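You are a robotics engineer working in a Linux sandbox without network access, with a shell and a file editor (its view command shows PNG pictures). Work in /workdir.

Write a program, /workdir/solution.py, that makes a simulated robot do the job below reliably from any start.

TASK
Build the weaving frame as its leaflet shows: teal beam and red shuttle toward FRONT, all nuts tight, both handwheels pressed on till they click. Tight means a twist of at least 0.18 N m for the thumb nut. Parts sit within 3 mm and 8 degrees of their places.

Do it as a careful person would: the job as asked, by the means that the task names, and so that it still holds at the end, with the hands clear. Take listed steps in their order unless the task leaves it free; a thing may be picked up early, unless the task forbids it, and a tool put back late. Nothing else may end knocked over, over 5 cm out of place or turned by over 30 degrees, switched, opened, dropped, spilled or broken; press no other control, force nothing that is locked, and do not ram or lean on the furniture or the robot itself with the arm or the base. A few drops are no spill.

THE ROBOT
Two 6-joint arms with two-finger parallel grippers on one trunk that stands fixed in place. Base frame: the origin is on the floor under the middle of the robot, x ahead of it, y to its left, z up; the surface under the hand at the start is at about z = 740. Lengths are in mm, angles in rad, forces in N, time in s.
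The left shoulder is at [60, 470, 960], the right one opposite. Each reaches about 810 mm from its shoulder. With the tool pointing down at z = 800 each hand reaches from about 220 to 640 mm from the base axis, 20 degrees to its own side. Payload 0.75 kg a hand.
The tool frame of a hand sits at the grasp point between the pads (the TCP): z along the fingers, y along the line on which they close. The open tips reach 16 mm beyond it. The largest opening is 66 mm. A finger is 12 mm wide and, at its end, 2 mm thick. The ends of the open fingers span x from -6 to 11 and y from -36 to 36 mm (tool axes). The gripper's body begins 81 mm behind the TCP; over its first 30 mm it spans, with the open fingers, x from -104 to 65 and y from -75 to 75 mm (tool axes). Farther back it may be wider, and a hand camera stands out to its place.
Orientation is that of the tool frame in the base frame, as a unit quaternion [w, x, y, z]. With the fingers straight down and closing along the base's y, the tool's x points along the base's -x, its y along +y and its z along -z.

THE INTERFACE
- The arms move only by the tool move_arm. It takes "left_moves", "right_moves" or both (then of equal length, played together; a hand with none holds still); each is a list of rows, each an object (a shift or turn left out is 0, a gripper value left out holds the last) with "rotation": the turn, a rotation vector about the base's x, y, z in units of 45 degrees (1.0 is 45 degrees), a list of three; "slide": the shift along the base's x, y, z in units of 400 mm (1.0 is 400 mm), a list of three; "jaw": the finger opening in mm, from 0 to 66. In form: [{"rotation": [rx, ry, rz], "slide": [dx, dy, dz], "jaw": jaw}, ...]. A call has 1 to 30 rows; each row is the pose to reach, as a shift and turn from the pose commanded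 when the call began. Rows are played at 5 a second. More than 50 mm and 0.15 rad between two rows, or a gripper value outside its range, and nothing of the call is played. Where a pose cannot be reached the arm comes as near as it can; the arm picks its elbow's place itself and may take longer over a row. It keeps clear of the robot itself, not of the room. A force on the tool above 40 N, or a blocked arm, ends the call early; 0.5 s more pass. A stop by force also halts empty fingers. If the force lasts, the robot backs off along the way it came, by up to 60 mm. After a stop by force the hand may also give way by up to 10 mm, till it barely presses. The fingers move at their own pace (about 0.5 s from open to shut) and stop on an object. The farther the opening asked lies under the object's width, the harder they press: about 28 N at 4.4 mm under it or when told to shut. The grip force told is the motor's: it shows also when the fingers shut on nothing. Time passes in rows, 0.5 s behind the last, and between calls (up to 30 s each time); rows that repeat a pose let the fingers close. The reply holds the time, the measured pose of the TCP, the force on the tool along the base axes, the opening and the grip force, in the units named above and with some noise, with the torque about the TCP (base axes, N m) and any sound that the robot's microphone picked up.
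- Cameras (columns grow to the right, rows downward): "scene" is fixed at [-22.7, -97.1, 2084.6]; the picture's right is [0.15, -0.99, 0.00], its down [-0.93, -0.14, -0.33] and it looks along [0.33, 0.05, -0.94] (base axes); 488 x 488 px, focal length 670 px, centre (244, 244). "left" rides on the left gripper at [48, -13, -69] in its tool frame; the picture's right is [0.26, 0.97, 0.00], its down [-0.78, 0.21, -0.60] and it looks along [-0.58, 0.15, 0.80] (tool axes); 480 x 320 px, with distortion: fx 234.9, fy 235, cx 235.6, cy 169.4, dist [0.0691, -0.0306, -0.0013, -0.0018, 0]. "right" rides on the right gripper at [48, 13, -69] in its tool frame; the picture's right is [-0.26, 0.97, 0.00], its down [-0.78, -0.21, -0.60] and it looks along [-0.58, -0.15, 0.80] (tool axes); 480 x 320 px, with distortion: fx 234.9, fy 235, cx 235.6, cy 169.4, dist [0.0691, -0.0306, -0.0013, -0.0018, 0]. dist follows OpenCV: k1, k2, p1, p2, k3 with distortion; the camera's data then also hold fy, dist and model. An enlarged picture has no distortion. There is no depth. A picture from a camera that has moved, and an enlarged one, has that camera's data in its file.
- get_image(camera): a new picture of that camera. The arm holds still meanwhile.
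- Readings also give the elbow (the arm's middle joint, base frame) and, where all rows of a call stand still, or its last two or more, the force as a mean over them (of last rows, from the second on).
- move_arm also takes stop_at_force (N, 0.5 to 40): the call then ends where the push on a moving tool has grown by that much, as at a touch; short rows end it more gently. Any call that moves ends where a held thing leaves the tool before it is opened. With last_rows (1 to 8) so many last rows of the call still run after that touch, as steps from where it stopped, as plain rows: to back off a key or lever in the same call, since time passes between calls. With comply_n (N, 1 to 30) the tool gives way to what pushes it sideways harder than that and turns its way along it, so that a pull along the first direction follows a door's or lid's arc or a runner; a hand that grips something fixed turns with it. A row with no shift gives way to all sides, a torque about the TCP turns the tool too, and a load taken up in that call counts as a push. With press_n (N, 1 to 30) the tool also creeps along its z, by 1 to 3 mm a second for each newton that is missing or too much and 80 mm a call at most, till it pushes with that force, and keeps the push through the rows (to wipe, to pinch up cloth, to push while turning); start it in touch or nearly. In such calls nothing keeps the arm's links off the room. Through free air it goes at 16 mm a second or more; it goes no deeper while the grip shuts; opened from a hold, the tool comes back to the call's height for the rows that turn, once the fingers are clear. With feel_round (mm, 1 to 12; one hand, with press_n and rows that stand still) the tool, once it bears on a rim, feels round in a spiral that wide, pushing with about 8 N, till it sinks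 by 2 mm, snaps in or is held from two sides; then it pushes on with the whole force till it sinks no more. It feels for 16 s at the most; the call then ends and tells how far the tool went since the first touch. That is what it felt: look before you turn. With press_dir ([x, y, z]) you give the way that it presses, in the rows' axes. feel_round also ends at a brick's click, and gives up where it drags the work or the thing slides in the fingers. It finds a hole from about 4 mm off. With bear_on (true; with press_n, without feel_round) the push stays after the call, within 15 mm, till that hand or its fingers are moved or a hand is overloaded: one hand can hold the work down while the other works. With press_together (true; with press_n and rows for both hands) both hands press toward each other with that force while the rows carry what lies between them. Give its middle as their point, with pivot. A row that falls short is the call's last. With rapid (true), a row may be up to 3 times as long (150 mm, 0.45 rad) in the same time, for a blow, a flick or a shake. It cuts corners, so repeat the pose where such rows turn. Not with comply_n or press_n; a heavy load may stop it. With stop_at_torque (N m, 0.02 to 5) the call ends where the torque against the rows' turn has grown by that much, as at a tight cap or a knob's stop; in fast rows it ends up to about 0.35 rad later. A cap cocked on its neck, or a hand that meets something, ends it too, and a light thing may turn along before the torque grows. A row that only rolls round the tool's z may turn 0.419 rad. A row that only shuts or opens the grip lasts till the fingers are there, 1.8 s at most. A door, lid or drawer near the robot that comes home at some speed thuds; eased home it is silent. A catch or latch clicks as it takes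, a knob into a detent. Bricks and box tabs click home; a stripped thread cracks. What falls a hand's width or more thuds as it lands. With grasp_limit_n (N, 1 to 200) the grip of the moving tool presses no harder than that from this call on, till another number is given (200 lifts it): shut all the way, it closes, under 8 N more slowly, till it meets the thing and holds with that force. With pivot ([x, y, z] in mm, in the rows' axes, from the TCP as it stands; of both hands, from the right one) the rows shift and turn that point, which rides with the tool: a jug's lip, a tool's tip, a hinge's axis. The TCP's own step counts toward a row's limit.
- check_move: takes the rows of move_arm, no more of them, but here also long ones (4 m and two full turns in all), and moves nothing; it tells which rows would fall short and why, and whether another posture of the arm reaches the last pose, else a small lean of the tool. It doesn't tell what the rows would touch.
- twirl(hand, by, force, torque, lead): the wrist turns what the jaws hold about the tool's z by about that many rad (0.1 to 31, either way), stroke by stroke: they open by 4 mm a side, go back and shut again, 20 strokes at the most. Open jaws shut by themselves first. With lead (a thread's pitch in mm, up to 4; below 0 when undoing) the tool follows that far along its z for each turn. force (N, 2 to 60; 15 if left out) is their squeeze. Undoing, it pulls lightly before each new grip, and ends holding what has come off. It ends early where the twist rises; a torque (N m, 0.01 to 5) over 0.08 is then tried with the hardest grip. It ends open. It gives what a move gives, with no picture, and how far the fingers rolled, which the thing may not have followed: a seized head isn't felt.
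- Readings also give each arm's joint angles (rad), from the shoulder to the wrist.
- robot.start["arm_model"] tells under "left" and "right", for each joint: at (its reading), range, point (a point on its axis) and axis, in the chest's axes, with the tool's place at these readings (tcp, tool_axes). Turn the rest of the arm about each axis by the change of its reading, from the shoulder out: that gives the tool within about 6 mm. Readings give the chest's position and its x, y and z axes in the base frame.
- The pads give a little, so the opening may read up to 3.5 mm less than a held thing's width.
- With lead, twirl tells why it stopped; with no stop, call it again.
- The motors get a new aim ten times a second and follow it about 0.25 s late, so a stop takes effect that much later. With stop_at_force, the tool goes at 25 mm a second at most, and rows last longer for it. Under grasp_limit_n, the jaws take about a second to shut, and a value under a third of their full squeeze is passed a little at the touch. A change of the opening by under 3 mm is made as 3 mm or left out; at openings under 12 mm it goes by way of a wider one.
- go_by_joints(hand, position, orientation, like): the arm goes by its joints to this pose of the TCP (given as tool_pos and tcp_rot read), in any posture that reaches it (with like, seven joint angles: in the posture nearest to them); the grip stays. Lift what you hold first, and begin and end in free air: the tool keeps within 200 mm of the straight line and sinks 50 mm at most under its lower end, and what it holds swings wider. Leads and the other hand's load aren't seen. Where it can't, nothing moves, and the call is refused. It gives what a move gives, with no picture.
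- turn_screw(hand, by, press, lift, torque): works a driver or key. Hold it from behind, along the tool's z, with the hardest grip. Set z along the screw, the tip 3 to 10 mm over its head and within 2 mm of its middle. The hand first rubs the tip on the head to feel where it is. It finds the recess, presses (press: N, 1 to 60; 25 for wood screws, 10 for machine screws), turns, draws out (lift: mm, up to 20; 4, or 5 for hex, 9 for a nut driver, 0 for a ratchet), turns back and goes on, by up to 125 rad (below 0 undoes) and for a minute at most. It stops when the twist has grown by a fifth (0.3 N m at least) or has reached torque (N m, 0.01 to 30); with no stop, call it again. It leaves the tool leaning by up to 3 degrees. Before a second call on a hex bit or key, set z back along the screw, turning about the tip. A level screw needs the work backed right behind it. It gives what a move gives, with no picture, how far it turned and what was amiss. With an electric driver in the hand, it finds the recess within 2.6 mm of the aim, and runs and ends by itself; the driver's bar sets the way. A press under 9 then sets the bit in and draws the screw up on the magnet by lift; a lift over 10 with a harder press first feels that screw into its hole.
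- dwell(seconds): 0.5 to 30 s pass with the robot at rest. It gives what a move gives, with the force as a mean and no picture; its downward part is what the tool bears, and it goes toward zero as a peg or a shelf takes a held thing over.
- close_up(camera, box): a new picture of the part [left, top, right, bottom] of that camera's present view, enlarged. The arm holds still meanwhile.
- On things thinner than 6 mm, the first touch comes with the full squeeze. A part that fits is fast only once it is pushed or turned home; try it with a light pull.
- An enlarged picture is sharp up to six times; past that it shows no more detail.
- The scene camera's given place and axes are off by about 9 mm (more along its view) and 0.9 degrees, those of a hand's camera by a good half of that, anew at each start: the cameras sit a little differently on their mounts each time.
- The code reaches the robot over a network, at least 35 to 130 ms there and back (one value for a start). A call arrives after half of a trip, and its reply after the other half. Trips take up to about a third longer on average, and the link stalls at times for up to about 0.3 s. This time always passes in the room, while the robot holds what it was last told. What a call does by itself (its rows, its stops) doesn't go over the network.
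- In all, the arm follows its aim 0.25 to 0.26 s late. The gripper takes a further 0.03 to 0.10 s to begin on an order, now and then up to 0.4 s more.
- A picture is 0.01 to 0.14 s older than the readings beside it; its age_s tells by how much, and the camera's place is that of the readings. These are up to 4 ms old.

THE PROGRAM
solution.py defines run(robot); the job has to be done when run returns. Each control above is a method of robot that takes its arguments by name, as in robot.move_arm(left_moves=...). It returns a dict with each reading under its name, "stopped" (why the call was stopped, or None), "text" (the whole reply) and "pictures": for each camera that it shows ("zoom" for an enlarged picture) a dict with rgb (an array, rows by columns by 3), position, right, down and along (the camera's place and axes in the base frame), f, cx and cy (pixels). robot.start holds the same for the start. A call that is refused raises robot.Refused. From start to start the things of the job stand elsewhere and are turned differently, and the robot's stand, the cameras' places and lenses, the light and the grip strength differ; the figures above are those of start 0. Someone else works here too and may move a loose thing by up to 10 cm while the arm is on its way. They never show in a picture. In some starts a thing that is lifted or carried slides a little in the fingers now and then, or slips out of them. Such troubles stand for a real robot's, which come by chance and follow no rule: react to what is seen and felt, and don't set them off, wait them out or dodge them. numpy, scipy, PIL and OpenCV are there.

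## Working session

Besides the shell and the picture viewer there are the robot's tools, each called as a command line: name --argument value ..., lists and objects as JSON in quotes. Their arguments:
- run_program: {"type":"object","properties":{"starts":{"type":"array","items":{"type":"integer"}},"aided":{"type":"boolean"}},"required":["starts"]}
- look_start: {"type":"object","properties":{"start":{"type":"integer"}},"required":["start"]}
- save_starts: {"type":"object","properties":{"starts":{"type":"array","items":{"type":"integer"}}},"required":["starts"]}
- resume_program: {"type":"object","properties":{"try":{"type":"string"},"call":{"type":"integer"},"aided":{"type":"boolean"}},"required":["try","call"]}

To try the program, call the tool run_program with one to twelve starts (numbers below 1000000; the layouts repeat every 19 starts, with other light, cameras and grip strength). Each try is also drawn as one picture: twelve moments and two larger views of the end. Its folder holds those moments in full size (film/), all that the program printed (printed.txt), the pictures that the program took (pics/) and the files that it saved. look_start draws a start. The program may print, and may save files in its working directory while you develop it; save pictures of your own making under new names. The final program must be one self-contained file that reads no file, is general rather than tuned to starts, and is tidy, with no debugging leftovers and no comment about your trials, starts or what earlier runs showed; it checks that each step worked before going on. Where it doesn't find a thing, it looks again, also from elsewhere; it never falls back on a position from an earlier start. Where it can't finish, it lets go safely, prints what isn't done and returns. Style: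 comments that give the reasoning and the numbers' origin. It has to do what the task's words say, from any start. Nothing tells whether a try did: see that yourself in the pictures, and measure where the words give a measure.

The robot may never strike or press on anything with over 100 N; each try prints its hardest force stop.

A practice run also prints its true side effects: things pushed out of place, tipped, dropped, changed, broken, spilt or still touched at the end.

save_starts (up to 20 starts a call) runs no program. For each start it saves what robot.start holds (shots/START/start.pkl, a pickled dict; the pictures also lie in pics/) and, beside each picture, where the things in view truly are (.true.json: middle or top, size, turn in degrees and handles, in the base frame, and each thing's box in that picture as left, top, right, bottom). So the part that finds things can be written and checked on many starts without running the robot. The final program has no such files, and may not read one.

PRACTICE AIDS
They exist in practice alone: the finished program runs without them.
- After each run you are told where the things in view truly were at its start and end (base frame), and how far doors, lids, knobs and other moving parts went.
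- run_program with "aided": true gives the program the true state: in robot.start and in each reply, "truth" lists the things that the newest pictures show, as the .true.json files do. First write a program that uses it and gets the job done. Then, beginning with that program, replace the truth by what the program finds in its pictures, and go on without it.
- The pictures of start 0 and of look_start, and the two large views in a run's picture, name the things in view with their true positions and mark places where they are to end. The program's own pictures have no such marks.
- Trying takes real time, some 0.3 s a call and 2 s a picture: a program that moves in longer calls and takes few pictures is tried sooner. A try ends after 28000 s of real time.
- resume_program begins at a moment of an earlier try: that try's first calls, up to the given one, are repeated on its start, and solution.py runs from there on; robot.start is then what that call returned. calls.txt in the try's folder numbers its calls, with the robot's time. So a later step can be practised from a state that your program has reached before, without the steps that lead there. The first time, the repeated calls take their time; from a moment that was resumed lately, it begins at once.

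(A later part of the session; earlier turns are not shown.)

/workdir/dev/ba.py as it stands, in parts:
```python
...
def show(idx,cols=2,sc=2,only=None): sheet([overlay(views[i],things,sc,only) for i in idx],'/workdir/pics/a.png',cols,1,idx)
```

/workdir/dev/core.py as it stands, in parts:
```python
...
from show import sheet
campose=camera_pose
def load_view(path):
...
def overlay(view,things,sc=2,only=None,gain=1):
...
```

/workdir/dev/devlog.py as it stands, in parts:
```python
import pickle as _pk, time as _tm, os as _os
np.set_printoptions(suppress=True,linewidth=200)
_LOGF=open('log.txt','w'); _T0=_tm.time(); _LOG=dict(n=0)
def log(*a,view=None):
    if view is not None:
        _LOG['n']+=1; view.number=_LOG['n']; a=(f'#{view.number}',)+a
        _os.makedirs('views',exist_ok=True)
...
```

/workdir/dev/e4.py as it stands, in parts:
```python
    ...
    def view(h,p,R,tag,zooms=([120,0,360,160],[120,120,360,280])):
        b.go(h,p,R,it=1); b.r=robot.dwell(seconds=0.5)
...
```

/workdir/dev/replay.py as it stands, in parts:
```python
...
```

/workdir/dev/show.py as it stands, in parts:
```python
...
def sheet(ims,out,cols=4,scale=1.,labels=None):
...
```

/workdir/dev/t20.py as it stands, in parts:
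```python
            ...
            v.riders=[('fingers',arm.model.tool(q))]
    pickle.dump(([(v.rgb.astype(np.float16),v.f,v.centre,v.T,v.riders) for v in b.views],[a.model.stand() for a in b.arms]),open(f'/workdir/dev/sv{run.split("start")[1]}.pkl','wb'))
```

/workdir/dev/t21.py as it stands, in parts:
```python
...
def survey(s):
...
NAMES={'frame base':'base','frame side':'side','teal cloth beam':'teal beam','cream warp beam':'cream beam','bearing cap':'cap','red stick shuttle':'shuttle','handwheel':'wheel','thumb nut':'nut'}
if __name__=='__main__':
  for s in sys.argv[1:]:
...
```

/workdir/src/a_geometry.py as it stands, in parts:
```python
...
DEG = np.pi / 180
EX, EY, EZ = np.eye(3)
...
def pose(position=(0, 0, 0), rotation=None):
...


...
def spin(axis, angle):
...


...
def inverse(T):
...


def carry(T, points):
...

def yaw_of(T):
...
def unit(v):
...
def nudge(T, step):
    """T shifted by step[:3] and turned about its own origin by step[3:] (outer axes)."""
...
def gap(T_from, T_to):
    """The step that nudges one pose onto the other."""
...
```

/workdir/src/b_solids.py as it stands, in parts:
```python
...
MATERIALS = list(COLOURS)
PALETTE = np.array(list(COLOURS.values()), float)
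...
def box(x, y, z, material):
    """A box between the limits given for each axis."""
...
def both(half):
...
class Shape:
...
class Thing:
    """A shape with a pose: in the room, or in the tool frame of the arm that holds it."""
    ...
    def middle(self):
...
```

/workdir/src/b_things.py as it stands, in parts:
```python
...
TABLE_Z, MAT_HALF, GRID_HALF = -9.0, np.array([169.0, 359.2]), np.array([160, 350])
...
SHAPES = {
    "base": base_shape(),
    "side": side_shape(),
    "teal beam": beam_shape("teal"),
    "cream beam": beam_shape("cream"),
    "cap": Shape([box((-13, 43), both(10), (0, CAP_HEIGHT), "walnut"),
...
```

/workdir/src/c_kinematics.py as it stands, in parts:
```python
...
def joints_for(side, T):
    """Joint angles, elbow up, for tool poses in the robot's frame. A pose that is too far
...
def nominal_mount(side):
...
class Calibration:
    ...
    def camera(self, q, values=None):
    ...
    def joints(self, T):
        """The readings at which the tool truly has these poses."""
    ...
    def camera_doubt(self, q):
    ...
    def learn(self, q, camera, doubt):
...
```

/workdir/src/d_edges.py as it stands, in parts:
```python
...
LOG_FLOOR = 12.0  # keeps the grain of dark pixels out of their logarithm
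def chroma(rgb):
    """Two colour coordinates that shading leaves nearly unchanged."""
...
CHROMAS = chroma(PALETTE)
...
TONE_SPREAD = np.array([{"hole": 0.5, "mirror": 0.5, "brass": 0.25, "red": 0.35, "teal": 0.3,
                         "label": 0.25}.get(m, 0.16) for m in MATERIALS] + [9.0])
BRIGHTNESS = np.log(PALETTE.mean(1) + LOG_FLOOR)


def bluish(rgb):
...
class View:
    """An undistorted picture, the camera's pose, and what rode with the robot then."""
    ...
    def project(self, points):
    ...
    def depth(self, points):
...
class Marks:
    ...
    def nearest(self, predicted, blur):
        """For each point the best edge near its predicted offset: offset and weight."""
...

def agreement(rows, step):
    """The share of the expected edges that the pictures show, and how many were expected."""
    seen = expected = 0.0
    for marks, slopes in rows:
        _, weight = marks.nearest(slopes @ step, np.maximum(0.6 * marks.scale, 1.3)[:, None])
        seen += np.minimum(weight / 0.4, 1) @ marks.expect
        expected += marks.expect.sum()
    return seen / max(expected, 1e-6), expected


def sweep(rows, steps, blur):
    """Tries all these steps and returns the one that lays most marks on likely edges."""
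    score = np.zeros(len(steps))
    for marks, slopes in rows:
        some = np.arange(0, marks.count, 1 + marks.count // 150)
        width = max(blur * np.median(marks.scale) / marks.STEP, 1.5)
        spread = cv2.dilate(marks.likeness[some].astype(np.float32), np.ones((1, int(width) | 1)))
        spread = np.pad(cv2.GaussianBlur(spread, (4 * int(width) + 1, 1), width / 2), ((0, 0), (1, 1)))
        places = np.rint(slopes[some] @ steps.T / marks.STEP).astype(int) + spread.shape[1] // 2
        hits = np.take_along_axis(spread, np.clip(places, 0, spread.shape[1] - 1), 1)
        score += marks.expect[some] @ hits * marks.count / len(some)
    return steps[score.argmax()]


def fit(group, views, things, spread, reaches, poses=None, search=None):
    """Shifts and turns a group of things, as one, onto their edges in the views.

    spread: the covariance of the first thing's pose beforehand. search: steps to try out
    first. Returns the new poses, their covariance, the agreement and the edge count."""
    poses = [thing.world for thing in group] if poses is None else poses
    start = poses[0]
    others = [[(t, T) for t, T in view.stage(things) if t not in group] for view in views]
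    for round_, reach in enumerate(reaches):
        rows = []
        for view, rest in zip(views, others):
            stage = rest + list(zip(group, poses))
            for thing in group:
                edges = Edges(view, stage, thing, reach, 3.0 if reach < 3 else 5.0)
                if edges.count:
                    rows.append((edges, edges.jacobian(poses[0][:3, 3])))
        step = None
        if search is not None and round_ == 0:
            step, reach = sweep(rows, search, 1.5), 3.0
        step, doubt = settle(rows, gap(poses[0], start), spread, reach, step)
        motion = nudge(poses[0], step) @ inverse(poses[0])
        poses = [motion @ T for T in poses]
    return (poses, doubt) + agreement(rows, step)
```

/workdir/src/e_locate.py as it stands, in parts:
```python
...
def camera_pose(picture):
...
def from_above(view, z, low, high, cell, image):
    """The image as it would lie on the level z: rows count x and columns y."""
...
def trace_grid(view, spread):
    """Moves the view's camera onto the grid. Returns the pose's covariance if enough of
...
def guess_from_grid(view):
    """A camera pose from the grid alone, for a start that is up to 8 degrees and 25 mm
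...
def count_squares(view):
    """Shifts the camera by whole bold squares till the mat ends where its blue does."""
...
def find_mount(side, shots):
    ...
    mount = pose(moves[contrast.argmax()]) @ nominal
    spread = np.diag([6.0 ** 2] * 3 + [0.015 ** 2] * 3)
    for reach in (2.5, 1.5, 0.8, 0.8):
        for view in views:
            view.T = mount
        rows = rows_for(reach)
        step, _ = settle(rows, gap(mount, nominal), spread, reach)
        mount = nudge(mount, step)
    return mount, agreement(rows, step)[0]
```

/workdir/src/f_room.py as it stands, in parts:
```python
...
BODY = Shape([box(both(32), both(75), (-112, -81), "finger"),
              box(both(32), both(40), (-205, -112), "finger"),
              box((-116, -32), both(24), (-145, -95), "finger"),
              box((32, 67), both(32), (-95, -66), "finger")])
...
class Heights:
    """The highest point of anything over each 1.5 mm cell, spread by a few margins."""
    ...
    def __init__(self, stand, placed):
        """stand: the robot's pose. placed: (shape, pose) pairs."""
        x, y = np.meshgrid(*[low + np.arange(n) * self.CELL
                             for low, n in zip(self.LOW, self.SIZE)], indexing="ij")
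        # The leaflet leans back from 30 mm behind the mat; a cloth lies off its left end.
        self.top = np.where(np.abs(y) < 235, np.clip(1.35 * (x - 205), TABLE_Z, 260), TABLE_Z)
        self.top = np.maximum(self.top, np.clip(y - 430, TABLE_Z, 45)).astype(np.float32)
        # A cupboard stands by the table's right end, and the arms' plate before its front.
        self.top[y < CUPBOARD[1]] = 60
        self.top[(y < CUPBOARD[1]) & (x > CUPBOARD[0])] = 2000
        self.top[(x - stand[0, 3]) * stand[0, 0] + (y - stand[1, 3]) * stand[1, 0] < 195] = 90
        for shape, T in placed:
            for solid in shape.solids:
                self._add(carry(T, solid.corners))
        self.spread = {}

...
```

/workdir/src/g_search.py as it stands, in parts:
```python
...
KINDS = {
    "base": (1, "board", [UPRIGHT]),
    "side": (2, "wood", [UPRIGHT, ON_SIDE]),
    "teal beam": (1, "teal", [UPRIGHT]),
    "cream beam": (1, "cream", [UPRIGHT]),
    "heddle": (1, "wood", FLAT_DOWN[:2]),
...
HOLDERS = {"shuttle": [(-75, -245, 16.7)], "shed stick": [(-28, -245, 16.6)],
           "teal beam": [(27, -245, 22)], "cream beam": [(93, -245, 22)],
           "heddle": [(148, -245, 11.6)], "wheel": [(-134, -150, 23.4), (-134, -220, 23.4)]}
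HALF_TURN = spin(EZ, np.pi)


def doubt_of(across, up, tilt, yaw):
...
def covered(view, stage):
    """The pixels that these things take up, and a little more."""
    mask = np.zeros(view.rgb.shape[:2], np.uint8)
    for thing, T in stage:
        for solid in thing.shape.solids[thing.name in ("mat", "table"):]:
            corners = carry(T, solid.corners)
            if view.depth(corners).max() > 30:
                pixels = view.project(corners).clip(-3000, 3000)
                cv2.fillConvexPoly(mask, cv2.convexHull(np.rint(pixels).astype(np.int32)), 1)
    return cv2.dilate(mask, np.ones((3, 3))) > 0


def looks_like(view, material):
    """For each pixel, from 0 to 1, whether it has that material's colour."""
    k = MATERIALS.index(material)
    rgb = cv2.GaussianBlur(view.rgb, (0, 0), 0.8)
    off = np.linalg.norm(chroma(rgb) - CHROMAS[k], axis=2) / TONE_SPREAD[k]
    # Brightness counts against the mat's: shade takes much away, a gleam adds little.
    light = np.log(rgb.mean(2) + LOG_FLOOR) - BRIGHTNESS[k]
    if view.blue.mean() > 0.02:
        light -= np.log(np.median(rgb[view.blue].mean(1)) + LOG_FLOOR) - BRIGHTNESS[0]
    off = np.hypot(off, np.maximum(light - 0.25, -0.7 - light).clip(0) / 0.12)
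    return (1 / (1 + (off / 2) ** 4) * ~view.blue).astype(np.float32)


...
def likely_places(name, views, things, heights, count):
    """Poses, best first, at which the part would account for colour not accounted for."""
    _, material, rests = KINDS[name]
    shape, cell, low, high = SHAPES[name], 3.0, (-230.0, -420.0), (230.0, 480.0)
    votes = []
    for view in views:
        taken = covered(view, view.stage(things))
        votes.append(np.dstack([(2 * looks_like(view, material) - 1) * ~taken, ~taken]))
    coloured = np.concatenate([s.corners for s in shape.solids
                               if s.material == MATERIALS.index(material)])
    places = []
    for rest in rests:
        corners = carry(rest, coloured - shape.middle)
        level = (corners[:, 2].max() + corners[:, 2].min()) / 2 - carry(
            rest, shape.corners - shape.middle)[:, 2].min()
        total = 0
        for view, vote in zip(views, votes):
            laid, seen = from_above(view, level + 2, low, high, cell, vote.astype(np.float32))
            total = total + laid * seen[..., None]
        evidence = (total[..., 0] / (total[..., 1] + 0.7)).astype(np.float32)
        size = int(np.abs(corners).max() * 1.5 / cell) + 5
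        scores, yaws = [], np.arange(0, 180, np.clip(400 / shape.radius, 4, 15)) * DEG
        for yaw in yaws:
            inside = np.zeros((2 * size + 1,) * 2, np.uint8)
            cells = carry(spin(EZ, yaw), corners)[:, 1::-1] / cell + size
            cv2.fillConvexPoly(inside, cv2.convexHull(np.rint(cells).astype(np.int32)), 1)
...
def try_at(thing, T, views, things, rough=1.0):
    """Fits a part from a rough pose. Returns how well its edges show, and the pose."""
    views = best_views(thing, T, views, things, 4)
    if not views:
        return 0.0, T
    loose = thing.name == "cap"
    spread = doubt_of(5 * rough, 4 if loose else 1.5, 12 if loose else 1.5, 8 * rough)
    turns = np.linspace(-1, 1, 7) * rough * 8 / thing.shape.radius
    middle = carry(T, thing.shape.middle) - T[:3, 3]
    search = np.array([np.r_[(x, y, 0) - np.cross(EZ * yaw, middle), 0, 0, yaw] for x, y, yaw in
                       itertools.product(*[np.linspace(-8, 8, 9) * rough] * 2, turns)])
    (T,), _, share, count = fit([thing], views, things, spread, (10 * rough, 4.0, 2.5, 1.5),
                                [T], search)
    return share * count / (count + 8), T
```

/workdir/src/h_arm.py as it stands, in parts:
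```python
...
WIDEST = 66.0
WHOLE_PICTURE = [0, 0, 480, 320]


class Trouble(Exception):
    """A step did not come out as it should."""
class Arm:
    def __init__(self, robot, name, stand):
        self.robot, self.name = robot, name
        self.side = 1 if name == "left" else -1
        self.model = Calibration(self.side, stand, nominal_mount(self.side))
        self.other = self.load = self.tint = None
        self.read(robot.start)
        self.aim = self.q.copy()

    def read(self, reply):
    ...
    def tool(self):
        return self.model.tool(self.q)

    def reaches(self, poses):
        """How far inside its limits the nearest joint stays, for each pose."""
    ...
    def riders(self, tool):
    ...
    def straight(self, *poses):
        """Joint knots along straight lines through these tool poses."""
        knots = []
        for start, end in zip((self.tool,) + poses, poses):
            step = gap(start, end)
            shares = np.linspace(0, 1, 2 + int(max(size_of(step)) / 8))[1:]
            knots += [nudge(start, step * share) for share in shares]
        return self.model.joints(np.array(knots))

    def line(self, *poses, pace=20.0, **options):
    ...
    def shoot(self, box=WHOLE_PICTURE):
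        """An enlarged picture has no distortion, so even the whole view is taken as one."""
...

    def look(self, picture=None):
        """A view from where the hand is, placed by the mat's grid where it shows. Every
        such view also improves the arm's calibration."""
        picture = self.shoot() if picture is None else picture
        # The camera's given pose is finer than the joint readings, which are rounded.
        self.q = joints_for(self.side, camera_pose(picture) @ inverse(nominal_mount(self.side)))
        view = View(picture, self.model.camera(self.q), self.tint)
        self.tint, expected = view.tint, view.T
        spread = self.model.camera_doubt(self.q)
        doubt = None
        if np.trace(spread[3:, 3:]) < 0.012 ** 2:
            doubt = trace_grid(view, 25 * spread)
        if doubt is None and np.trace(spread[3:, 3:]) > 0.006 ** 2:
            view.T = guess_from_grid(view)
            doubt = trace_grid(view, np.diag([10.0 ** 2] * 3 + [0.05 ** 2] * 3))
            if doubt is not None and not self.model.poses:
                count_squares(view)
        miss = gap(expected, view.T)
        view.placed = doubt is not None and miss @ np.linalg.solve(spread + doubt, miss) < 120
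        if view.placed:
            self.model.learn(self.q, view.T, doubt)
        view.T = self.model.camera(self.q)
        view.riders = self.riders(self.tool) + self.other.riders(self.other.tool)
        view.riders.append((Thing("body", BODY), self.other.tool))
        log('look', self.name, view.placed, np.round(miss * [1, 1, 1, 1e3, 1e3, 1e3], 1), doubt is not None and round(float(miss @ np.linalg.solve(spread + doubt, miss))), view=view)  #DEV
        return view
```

View /workdir/pics/a.png

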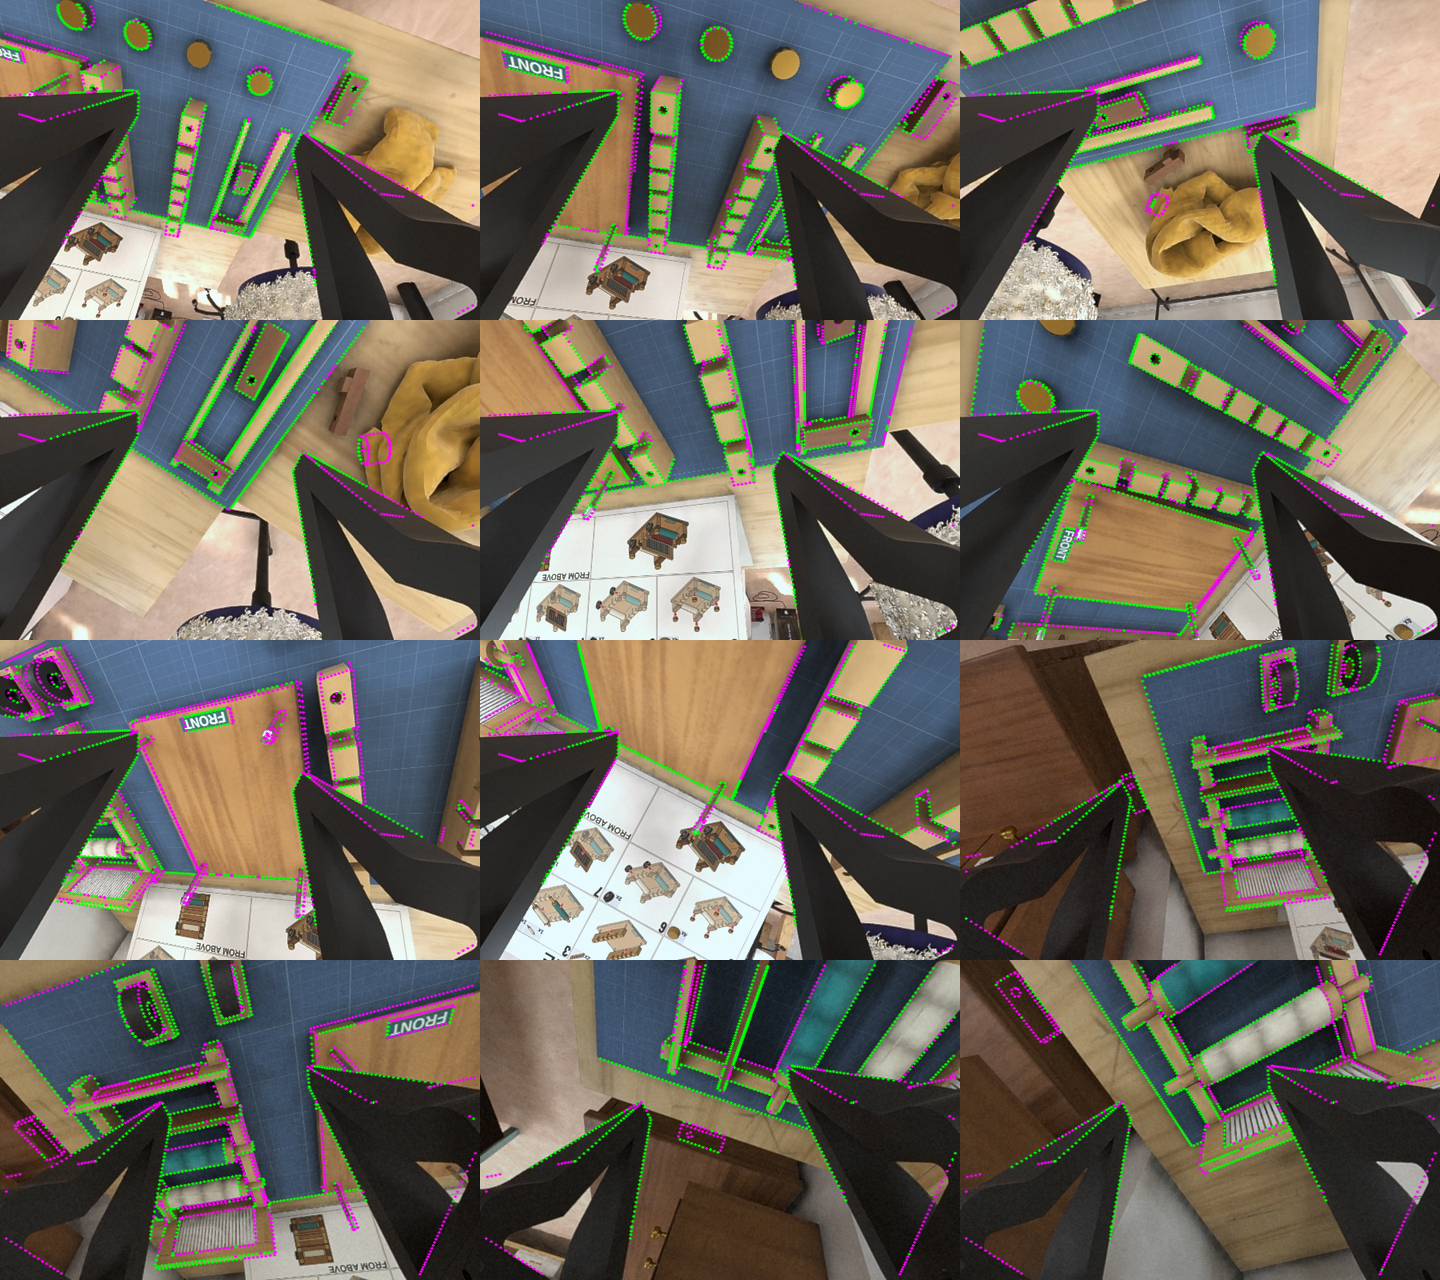

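```bash
cd /workdir && python3 - <<'EOF'
p='src/g_search.py'; s=open(p).read()
s=s.replace('''cell, low, high = SHAPES[name], 3.0, (-230.0, -420.0), (230.0, 480.0)''','''cell, low, high = SHAPES[name], 3.0, (-220.0, -400.0), (220.0, 460.0)''')
s=s.replace('''        votes.append(np.dstack([(2 * looks_like(view, material) - 1) * ~taken, ~taken]))
''','''        # Over the mat, anything that is not blue is worth a try.
        over_mat = covered(view, [(Thing("mat's top", MAT_TOP), pose())]) & ~view.blue
        vote = np.maximum(2 * looks_like(view, material) - 1, 1.4 * over_mat - 1)
        votes.append(np.dstack([vote * ~taken, ~taken]))
''')
s=s.replace('''HALF_TURN = spin(EZ, np.pi)
''','''HALF_TURN = spin(EZ, np.pi)
MAT_TOP = Shape([box(both(MAT_HALF[0] - 6), both(MAT_HALF[1] - 6), (-1, 0), "mat")])
''')
s=s.replace('''            if view.depth(corners).max() > 30:
                pixels = view.project(corners).clip(-3000, 3000)
                cv2.fillConvexPoly(mask, cv2.convexHull(np.rint(pixels).astype(np.int32)), 1)
''','''            if view.depth(corners).min() < 20:
                corners = carry(T, np.linspace(*solid.ends.swapaxes(0, 1), 30).reshape(-1, 3))
            corners = corners[view.depth(corners) >= 20]
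            if len(corners):
                pixels = np.rint(view.project(corners)).astype(np.int32)
                cv2.fillConvexPoly(mask, cv2.convexHull(pixels), 1)
''')
s=s.replace('''    (T,), _, share, count = fit([thing], views, things, spread, (10 * rough, 4.0, 2.5, 1.5),
                                [T], search)
    return share * count / (count + 8), T
''','''    (T,), _, merit = fit([thing], views, things, spread, (10 * rough, 4.0, 2.5, 1.5), [T], search)
    return merit, T
''')
open(p,'w').write(s)
p='src/d_edges.py'; s=open(p).read()
a=s.index('def agreement'); b=s.index('def sweep')
s=s[:a]+'''def agreement(rows, step):
    """About the share of the expected edges that the pictures show; less where only few
    are expected. Holes and the label, which tell a part's ends apart, count extra."""
    seen, expected = np.zeros(2), np.zeros(2)
    for marks, slopes in rows:
        _, weight = marks.nearest(slopes @ step, np.maximum(0.6 * marks.scale, 1.3)[:, None])
        counts = marks.expect * np.array([np.ones(marks.count),
                                          np.isin(marks.material, TELLTALES).any(0)])
        seen += counts @ np.minimum(weight / 0.4, 1)
        expected += counts.sum(1)
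    return seen[0] / (expected[0] + 5) + 0.3 * (seen[1] - expected[1] / 2) / (expected[1] + 3)


'''+s[b:]
s=s.replace('''BRIGHTNESS = np.log(PALETTE.mean(1) + LOG_FLOOR)
''','''BRIGHTNESS = np.log(PALETTE.mean(1) + LOG_FLOOR)
TELLTALES = [MATERIALS.index("hole"), MATERIALS.index("label")]
''')
s=s.replace('''    first. Returns the new poses, their covariance, the agreement and the edge count."""''','''    first. Returns the new poses, their covariance and the agreement."""''')
s=s.replace("    return (poses, doubt) + agreement(rows, step)","    return poses, doubt, agreement(rows, step)")
open(p,'w').write(s)
p='src/e_locate.py'; s=open(p).read()
s=s.replace("agreement(rows, step)[0]","agreement(rows, step)")
open(p,'w').write(s)
p='src/h_arm.py'; s=open(p).read()
s=s.replace('''        self.other = self.load = self.tint = None
''','''        self.other = self.load = self.tint = None
        self.bias = pose()  # what the last picture added to the calibration, for moves near by
''')
s=s.replace('''        return self.model.tool(self.q)

''','''        return self.bias @ self.model.tool(self.q)

''')
s=s.replace("        return self.model.joints(np.array(knots))","        return self.model.joints(inverse(self.bias) @ np.array(knots))")
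s=s.replace('''        if view.placed:
            self.model.learn(self.q, view.T, doubt)
        view.T = self.model.camera(self.q)
''','''        if view.placed:
            self.model.learn(self.q, view.T, doubt)
            expected = self.model.camera(self.q)
            share = POSTURE_DOUBT @ np.linalg.inv(POSTURE_DOUBT + doubt)
            self.bias = nudge(expected, share @ gap(expected, view.T)) @ inverse(expected)
        view.T = self.bias @ self.model.camera(self.q)
''')
s=s.replace('''WHOLE_PICTURE = [0, 0, 480, 320]
''','''WHOLE_PICTURE = [0, 0, 480, 320]
# In some postures an arm is a millimetre or two off its calibration.
POSTURE_DOUBT = np.diag([0.8 ** 2] * 3 + [0.002 ** 2] * 3)
''')
open(p,'w').write(s)
p='dev/t20.py'; s=open(p).read()
a=s.index("    n=0"); b=s.index("    pickle.dump")
s=s[:a]+"    for v in b.views: v.riders=[('fingers',v.riders[0][1])]\n"+s[b:]
open(p,'w').write(s)
EOF
cat >> src/g_search.py <<'EOF'


ENOUGH = 0.5  # the agreement from which a part counts as seen; wrong poses reach about 0.4


def search(missing, views, things, stand):
    """Gives poses to as many of these parts, all of one kind, as the views show."""
    name, found = missing[0].name, []
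    places = [pose(p) for p in HOLDERS.get(name, ())]
    for _ in range(3):
        known = [t for t in things if t not in missing] + found
        if not places:
            heights = Heights(stand, [(t.shape, t.T) for t in known if t.holder is None])
            places = [T for _, T in likely_places(name, views, known, heights, len(missing) + 2)]
        probe = Thing(name, SHAPES[name])
        tries = sorted((try_at(probe, T, views, known) for T in places), key=lambda t: -t[0])
        for merit, probe.T in tries:
            free = all(np.linalg.norm(probe.middle - t.middle) > 15 or t.name == "base"
                       for t in known[2:] + found)
            log('  try', name, merit, probe.middle.round(1), probe.T[:3, 2], round(yaw_of(probe.T) / DEG), free) if merit > 0.35 and VERBOSE else 0  #DEV
            if merit > ENOUGH and free and len(found) < len(missing):
                found.append(missing[len(found)])
                found[-1].T, found[-1].merit = probe.T, merit
        if len(found) == len(missing):
            break
        places = []
    return found
EOF
sed -i 's/^campose=camera_pose/campose=camera_pose; VERBOSE=False/' dev/core.py; echo "VERBOSE=False" >> dev/devlog.py
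python3 - <<'EOF'
p='/workdir/src/f_room.py'; s=open(p).read()
s=s.replace('''        for shape, T in placed:
            for solid in shape.solids:''','''        for shape, T in placed:
            for solid in shape.solids:''')
open(p,'w').write(s)
p='/workdir/dev/t21.py'; s=open(p).read()
s=s[:s.index("if __name__")]+'''
def truth(s):
    out=[]
    for f in glob.glob(f'/workdir/shots/{int(s)%19}/pics/*.true.json'):
        d=json.load(open(f))
        for t in (d if isinstance(d,list) else d.get('things',d)):
            if not any(t['name']==o['name'] and t['centre']==o['centre'] for o in out): out.append(t)
    return out
if __name__=='__main__':
  for s in sys.argv[1:]:
    views,stands=survey(s); tr=truth(s); R=inverse(stands[1]); t0=time.time()
    things=[Thing(n,SHAPES[n],pose()) for n in ('mat','table')]; off=None; line=[]
    for name,(n,_,_) in KINDS.items():
        got=search([Thing(name,SHAPES[name]) for _ in range(n)],views,things,stands[0]); things+=got
        if off is None: off=np.array([t for t in tr if t['name']=='frame base'][0]['centre'])-got[0].middle
        for g in got:
            c=[(np.linalg.norm(g.middle+off-t['centre']),t['tilt']) for t in tr if NAMES.get(t['name'],t['name'])==name]
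            d,tl=min(c) if c else (99,-1)
            line.append(f"{name[:4]} {g.merit:.2f}"+(f" d{d:.0f}" if d>3.5 else '')+(f" t{np.degrees(np.arccos(g.T[2,2])):.0f}/{tl}" if name=='cap' or g.T[2,2]<.99 else ''))
        if len(got)<n: line.append('MISSING '+name)
    print(s,round(time.time()-t0),' | '.join(line))
    sheet([overlay(v,things,sc=1) for v in views[:8]],'/workdir/pics/a.png',cols=3)
'''
open(p,'w').write(s)
EOF
cd dev; python3 t20.py >/dev/null; python3 t21.py 0 23 24 26 27 29 31 34 36 25
```

```text
0 9 base 0.82 | side 0.97 | side 0.88 | teal 0.71 | crea 0.92 | hedd 0.63 | shut 0.61 | shed 0.91 | whee 0.79 | whee 0.76 | nut 0.76 d62 | nut 0.75 d137 | nut 0.73 | nut 0.71 | cap 0.95 t1/0 | cap 0.89 t23/23 | cap 0.86 t1/0 | cap 0.84 t10/9
23 9 base 0.85 | side 0.99 | side 0.75 | teal 0.71 | crea 0.93 | hedd 0.68 | shut 0.62 | shed 0.93 | whee 0.81 | whee 0.74 | nut 0.79 | nut 0.76 d124 | nut 0.73 d62 | nut 0.69 | cap 0.97 t11/9 | cap 0.89 t18/18 | cap 0.86 t19/19 | cap 0.56 d188 t83/90
24 9 base 0.86 | side 1.04 | side 0.97 | teal 0.68 | crea 0.91 | hedd 0.64 | shut 0.65 | shed 0.70 | whee 0.82 | whee 0.76 | nut 0.80 d105 | nut 0.80 | nut 0.80 d166 | nut 0.72 | cap 0.98 t12/11 | cap 0.97 t8/5 | cap 0.95 t91/90 | cap 0.88 t19/19
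26 10 base 0.79 | side 0.84 | side 0.75 | teal 0.73 | crea 0.87 | hedd 0.67 | shut 0.68 | shed 0.88 | whee 0.74 | whee 0.72 | nut 0.78 d77 | nut 0.76 d187 | nut 0.75 | nut 0.72 | cap 1.01 t10/9 | cap 0.89 t8/7 | cap 0.89 t10/9 | cap 0.86 t7/5
27 10 base 0.88 | side 0.98 | side 0.94 | teal 0.71 | crea 0.93 | hedd 0.60 | shut 0.60 | shed 0.85 | whee 0.76 | whee 0.68 | nut 0.77 d176 | nut 0.72 | nut 0.70 d62 | nut 0.68 | cap 0.99 t5/5 | cap 0.91 t88/90 | cap 0.90 t4/5 | cap 0.86 t1/0
29 25 base 0.80 | MISSING side | teal 0.70 | crea 0.92 | hedd 0.70 | shut 0.62 | shed 0.91 | whee 0.77 | whee 0.76 | nut 0.79 d159 | nut 0.56 | nut 0.52 d62 | MISSING nut | cap 0.73 t18/18 | cap 0.70 t5/4 | MISSING cap
31 13 base 0.88 | side 0.94 | side 0.91 | teal 0.67 | crea 0.88 | hedd 0.58 | shut 0.64 | shed 0.70 | whee 0.74 | whee 0.69 | nut 0.76 | nut 0.69 | nut 0.69 d62 | nut 0.81 d170 | cap 0.86 t2/0 | cap 0.84 t89/90 | cap 0.82 t9/9 | cap 0.81 t21/24
34 22 base 0.82 | side 0.94 | side 0.91 | teal 0.73 | crea 0.86 | hedd 0.62 | shut 0.66 | shed 0.86 | whee 0.79 | whee 0.70 | nut 0.78 d62 | nut 0.76 | nut 0.76 | MISSING nut | cap 1.00 t9/9 | cap 0.97 t1/0 | cap 0.90 t8/8 | MISSING cap
36 17 base 0.88 | side 0.92 | side 0.90 | teal 0.75 | crea 0.94 | hedd 0.68 | shut 0.64 | shed 0.95 | whee 0.81 | whee 0.74 | nut 0.75 d183 | nut 0.72 d62 | nut 0.72 | nut 0.69 | cap 1.00 t5/5 | cap 0.88 t6/6 | cap 0.83 t90/90 | MISSING cap
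25 17 base 0.84 | side 1.02 | side 0.86 | teal 0.54 | crea 0.90 | hedd 0.64 | shut 0.57 | shed 0.89 | whee 0.81 | whee 0.75 | nut 0.81 | nut 0.80 d124 | nut 0.79 d62 | nut 0.72 | cap 0.97 t10/9 | cap 0.97 t1/0 | cap 0.52 d9 t117/9 | MISSING cap
```

```bash
cd /workdir/dev && python3 t21.py 29
```

```text
29 24 base 0.80 | MISSING side | teal 0.70 | crea 0.92 | hedd 0.70 | shut 0.62 | shed 0.91 | whee 0.77 | whee 0.76 | nut 0.79 d159 | nut 0.56 | nut 0.52 d62 | MISSING nut | cap 0.73 t18/18 | cap 0.70 t5/4 | MISSING cap
```

View /workdir/pics/a.png

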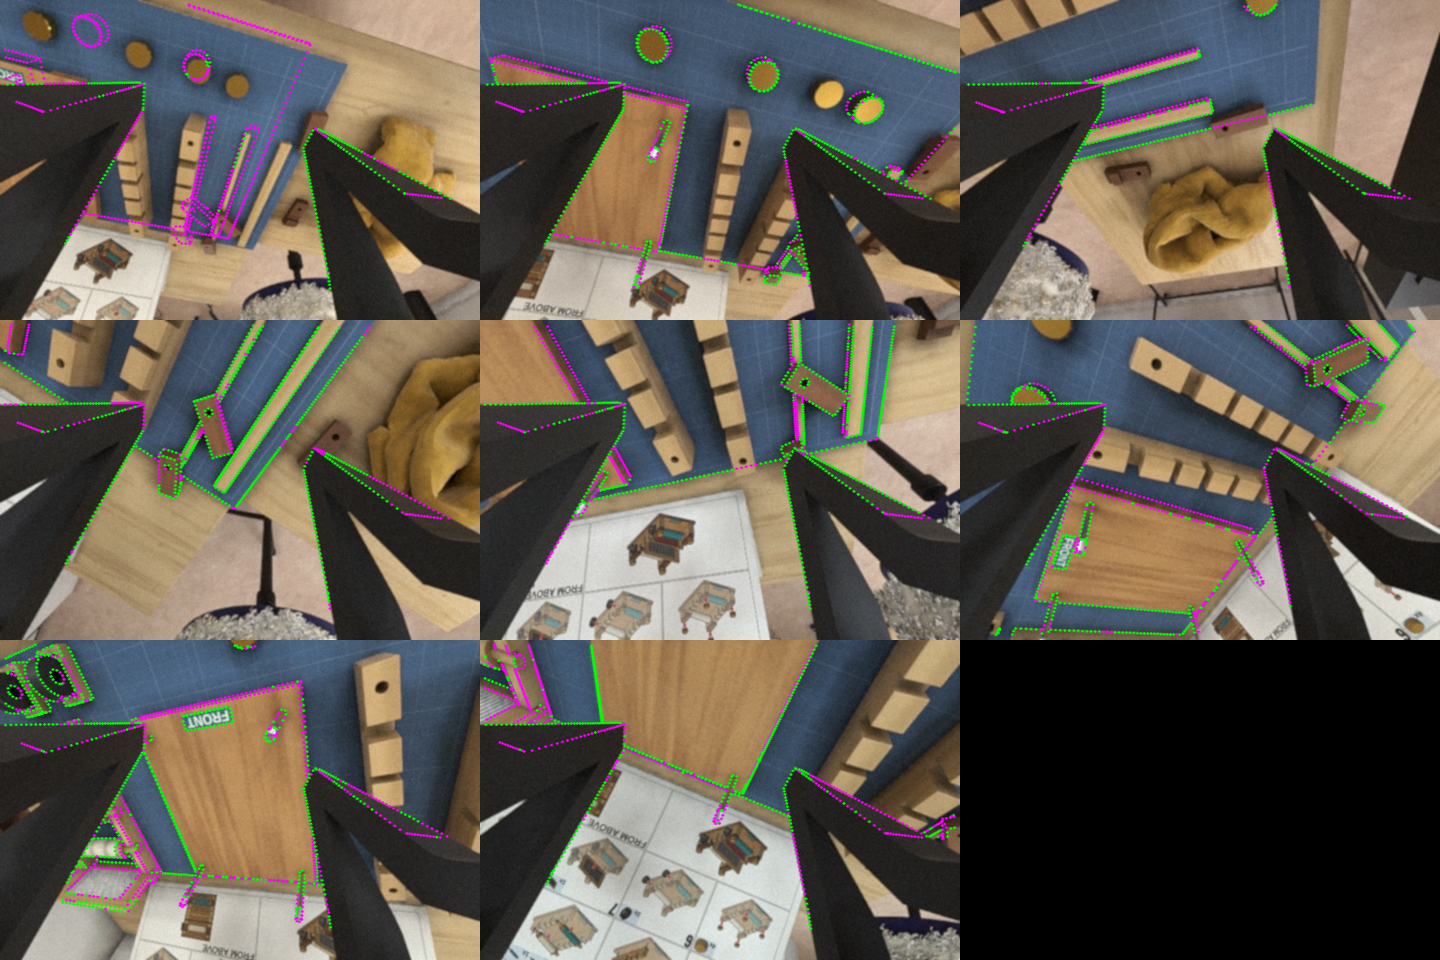

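```bash
cd /workdir && python3 - <<'EOF'
p='src/h_arm.py'; s=open(p).read()
a=s.index('    def look(self, picture=None):')
s=s[:a]+'''    def look(self, picture=None):
        """A view from where the hand is, placed by the mat's grid where it shows. Every
        such view also improves the arm's calibration."""
        picture = self.shoot() if picture is None else picture
        # The camera's given pose is finer than the joint readings, which are rounded.
        self.q = joints_for(self.side, camera_pose(picture) @ inverse(nominal_mount(self.side)))
        view = View(picture, self.model.camera(self.q), self.tint)
        self.tint, expected = view.tint, view.T
        spread = self.model.camera_doubt(self.q)
        doubt = None
        if np.trace(spread[3:, 3:]) < 0.012 ** 2:
            doubt = trace_grid(view, 25 * spread)
        if doubt is None and np.trace(spread[3:, 3:]) > 0.006 ** 2:
            view.T = guess_from_grid(view)
            doubt = trace_grid(view, np.diag([10.0 ** 2] * 3 + [0.05 ** 2] * 3))
            if doubt is not None and not self.model.poses:
                count_squares(view)
        miss = gap(expected, view.T)
        view.placed = doubt is not None and miss @ np.linalg.solve(spread + doubt, miss) < 120
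        if view.placed:
            self.model.learn(self.q, view.T, doubt)
            expected = self.model.camera(self.q)
            share = POSTURE_DOUBT @ np.linalg.inv(POSTURE_DOUBT + doubt)
            self.bias = nudge(expected, share @ gap(expected, view.T)) @ inverse(expected)
        view.T = self.bias @ self.model.camera(self.q)
        view.riders = self.riders(self.tool) + self.other.riders(self.other.tool)
        view.riders.append((Thing("body", BODY), self.other.tool))
        log('look', self.name, view.placed, np.round(miss * [1, 1, 1, 1e3, 1e3, 1e3], 1), doubt is not None and round(float(miss @ np.linalg.solve(spread + doubt, miss))), view=view)  #DEV
        return view
'''
open(p,'w').write(s)
p='dev/t20.py'; s=open(p).read()
s=s.replace("    for v in b.views: v.riders","    b.views=[v for k,v in enumerate(b.views) if v.placed or k%8]\n    for v in b.views: v.riders")
open(p,'w').write(s)
EOF
cd dev; python3 t20.py >/dev/null; cat > t22.py <<'EOF'
from t21 import *
ims=[]
for s,k in ((25,2),(25,3),(34,2),(34,3),(36,2),(36,3)):
    views,_=survey(s); v=views[k]
    ims+= [np.clip(v.rgb,0,255).astype(np.uint8), np.dstack([looks_like(v,'walnut')*255]*3).astype(np.uint8)]
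sheet(ims,'/workdir/pics/a.png',cols=4,scale=.75)
EOF
python3 t22.py
```

```text
(no output)
```

View /workdir/pics/a.png

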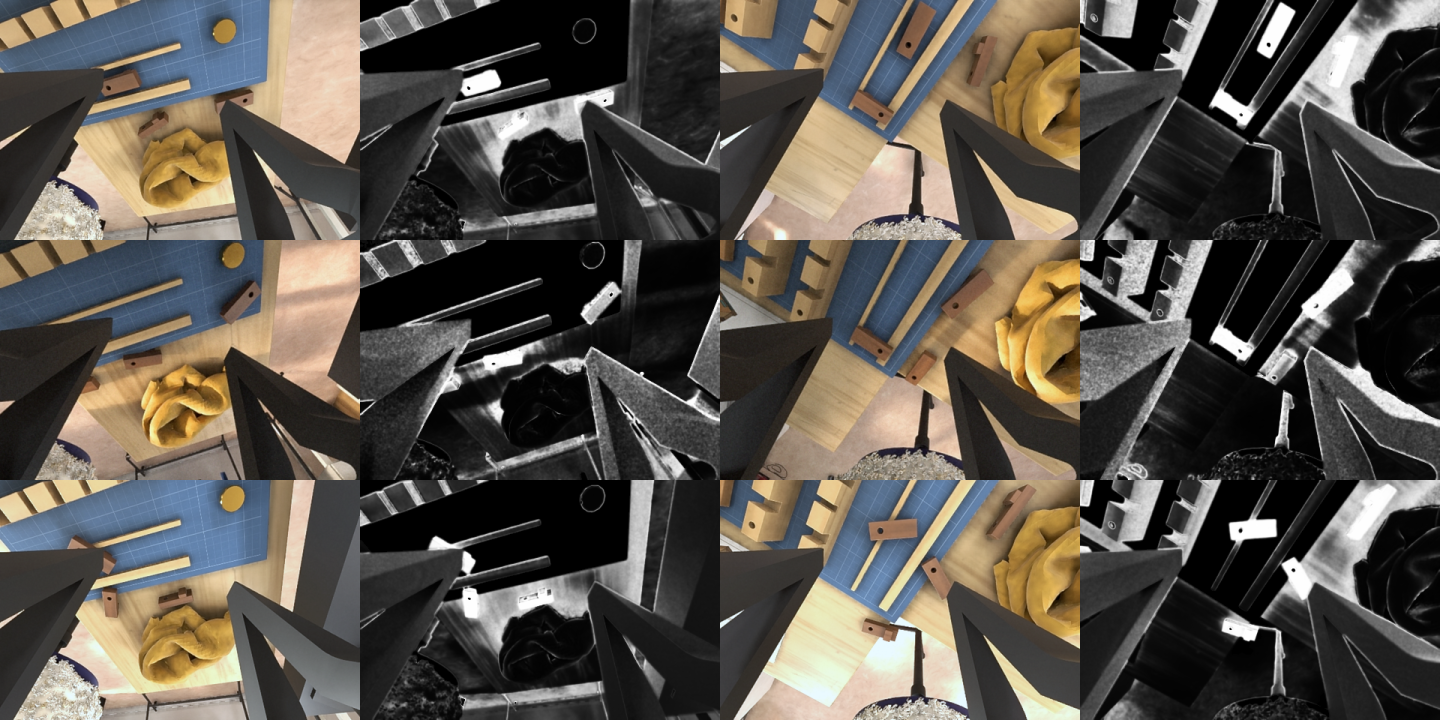

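```bash
cd /workdir && python3 - <<'EOF'
p='src/g_search.py'; s=open(p).read()
s=s.replace('''    off = np.linalg.norm(chroma(rgb) - CHROMAS[k], axis=2) / TONE_SPREAD[k]
''','''    tone, table = chroma(rgb), CHROMAS[MATERIALS.index("table")]
    off = np.linalg.norm(tone - CHROMAS[k], axis=2) / TONE_SPREAD[k]
    if material == "walnut":  # the table is as dark where it is shaded, but yellower
        off += 6 * ((tone - CHROMAS[k]) @ unit(table - CHROMAS[k]) / 0.27 - 0.15).clip(0)
''')
s=s.replace('''    for rest in rests:
        corners''','''    for rest, ground in itertools.product(rests, (4, TABLE_Z + 2) if name == "cap" else (2,)):
        corners''')
s=s.replace("from_above(view, level + 2, low","from_above(view, level + ground, low")
open(p,'w').write(s)
EOF
cd dev; python3 t21.py 23 29 34 36 25
```

```text
23 13 base 0.85 | side 0.99 | side 0.75 | teal 0.71 | crea 0.93 | hedd 0.68 | shut 0.62 | shed 0.93 | whee 0.81 | whee 0.74 | nut 0.79 | nut 0.76 d124 | nut 0.73 d62 | nut 0.69 | cap 0.97 t11/9 | cap 0.89 t19/18 | cap 0.88 t89/90 | cap 0.86 t19/19
29 17 base 0.80 | side 0.96 | MISSING side | teal 0.70 | crea 0.92 | hedd 0.70 | shut 0.62 | shed 0.91 | whee 0.77 | whee 0.76 | nut 0.79 d159 | nut 0.71 | nut 0.69 d62 | nut 0.65 | cap 0.93 t177/180 | cap 0.93 t10/9 | cap 0.83 t5/4 | cap 0.82 t18/18
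34 17 base 0.82 | side 0.94 | side 0.91 | teal 0.73 | crea 0.86 | hedd 0.62 | shut 0.66 | shed 0.86 | whee 0.79 | whee 0.70 | nut 0.78 d62 | nut 0.76 | nut 0.76 | MISSING nut | cap 1.00 t9/9 | cap 0.97 t1/0 | cap 0.88 t8/8 | cap 0.78 t10/9
36 13 base 0.88 | side 0.92 | side 0.90 | teal 0.75 | crea 0.94 | hedd 0.68 | shut 0.64 | shed 0.95 | whee 0.81 | whee 0.74 | nut 0.75 d183 | nut 0.72 d62 | nut 0.72 | nut 0.69 | cap 1.00 t5/5 | cap 0.88 t6/6 | cap 0.83 t90/90 | cap 0.81 t179/180
25 13 base 0.84 | side 1.02 | side 0.86 | teal 0.54 | crea 0.90 | hedd 0.64 | shut 0.57 | shed 0.89 | whee 0.81 | whee 0.75 | nut 0.81 | nut 0.80 d124 | nut 0.79 d62 | nut 0.72 | cap 0.97 t10/9 | cap 0.97 t1/0 | cap 0.88 t90/90 | cap 0.74 t10/9
```

```bash
cd /workdir/dev && cat > t23.py <<'EOF'
from t21 import *
import core
for s,name in ((29,'side'),(34,'nut')):
    views,stands=survey(s); things=[Thing(n,SHAPES[n],pose()) for n in ('mat','table')]
    for nm,(n,_,_) in KINDS.items():
        things+=search([Thing(nm,SHAPES[nm]) for _ in range(n)],views,things,stands[0])
        if nm==name: break
    print([(t.name,t.middle.round()) for t in things if t.name==name])
    H=Heights(stands[0],[(t.shape,t.T) for t in things])
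    for sc,T in likely_places(name,views,things,H,3)[:8]:
        th=Thing(name,SHAPES[name],T); a,T2=try_at(th,T,views,things); print(round(sc,2),round(a,2),th.middle.round(),T[:3,2].round(1),round(yaw_of(T)/DEG),carry(T2,th.shape.middle).round())
EOF
python3 t23.py
```

```text
[('side', array([ 40., 217.,  23.]))]
0.92 0.37 [ 23. 149.  22.] [0. 0. 1.] 8 [ 15. 147.  23.]
0.92 0.33 [ 23. 149.  22.] [0. 0. 1.] -172 [ 15. 147.  23.]
0.81 0.41 [ 56. 155.  22.] [0. 0. 1.] 8 [ 53. 152.  23.]
0.81 0.42 [ 56. 155.  22.] [0. 0. 1.] -172 [ 53. 152.  23.]
0.78 0.08 [ 26. 149.  10.] [ 0.1 -1.   0. ] 8 [ 32. 149.  10.]
0.78 0.09 [ 26. 149.  10.] [-0.1  1.   0. ] -172 [ 35. 149.  10.]
0.73 0.47 [-10. 146.  22.] [0. 0. 1.] 8 [ -9. 144.  23.]
0.73 0.46 [-10. 146.  22.] [0. 0. 1.] -172 [ -9. 144.  23.]
[('nut', array([-125.,  146.,    8.])), ('nut', array([-125.,  270.,    8.])), ('nut', array([-125.,  208.,    8.]))]
0.68 -0.04 [  8. 434.  25.] [ 0. -0. -1.] 0 [  7. 428.  24.]
0.68 -0.03 [  8. 434.  25.] [ 0.  0. -1.] 0 [  7. 428.  24.]
0.68 0.14 [  8. 434.  25.] [0. 0. 1.] 0 [ 14. 430.  25.]
0.68 0.14 [  8. 434.  25.] [0. 0. 1.] 180 [ 13. 430.  25.]
0.67 0.16 [  8. 431.  23.] [ 0.7 -0.7  0. ] 45 [ 12. 428.  23.]
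0.67 -0.01 [  8. 431.  22.] [-0.7  0.7  0. ] -135 [  9. 429.  22.]
0.58 0.15 [131. 290.  21.] [ 0. -1.  0.] 0 [126. 290.  20.]
0.58 0.3 [131. 290.  21.] [0. 1. 0.] 180 [128. 288.  20.]
```

```bash
cd /workdir/dev && python3 -c "
from t21 import *
views,_=survey(34)
sheet([np.clip(views[k].rgb,0,255).astype(np.uint8) for k in (1,5,6,7,9,14)],'/workdir/pics/a.png',cols=3)
print([ (t['name'],t['centre']) for t in truth(34) if 'nut' in t['name'] or 'base' in t['name']])"; grep -i nut ../runs/011_start34/printed.txt | head
```

```text
[('frame base', [515.0, 70.0, 790.0]), ('thumb nut', [355.0, 340.0, 757.0]), ('thumb nut', [355.0, 278.0, 757.0])]
```

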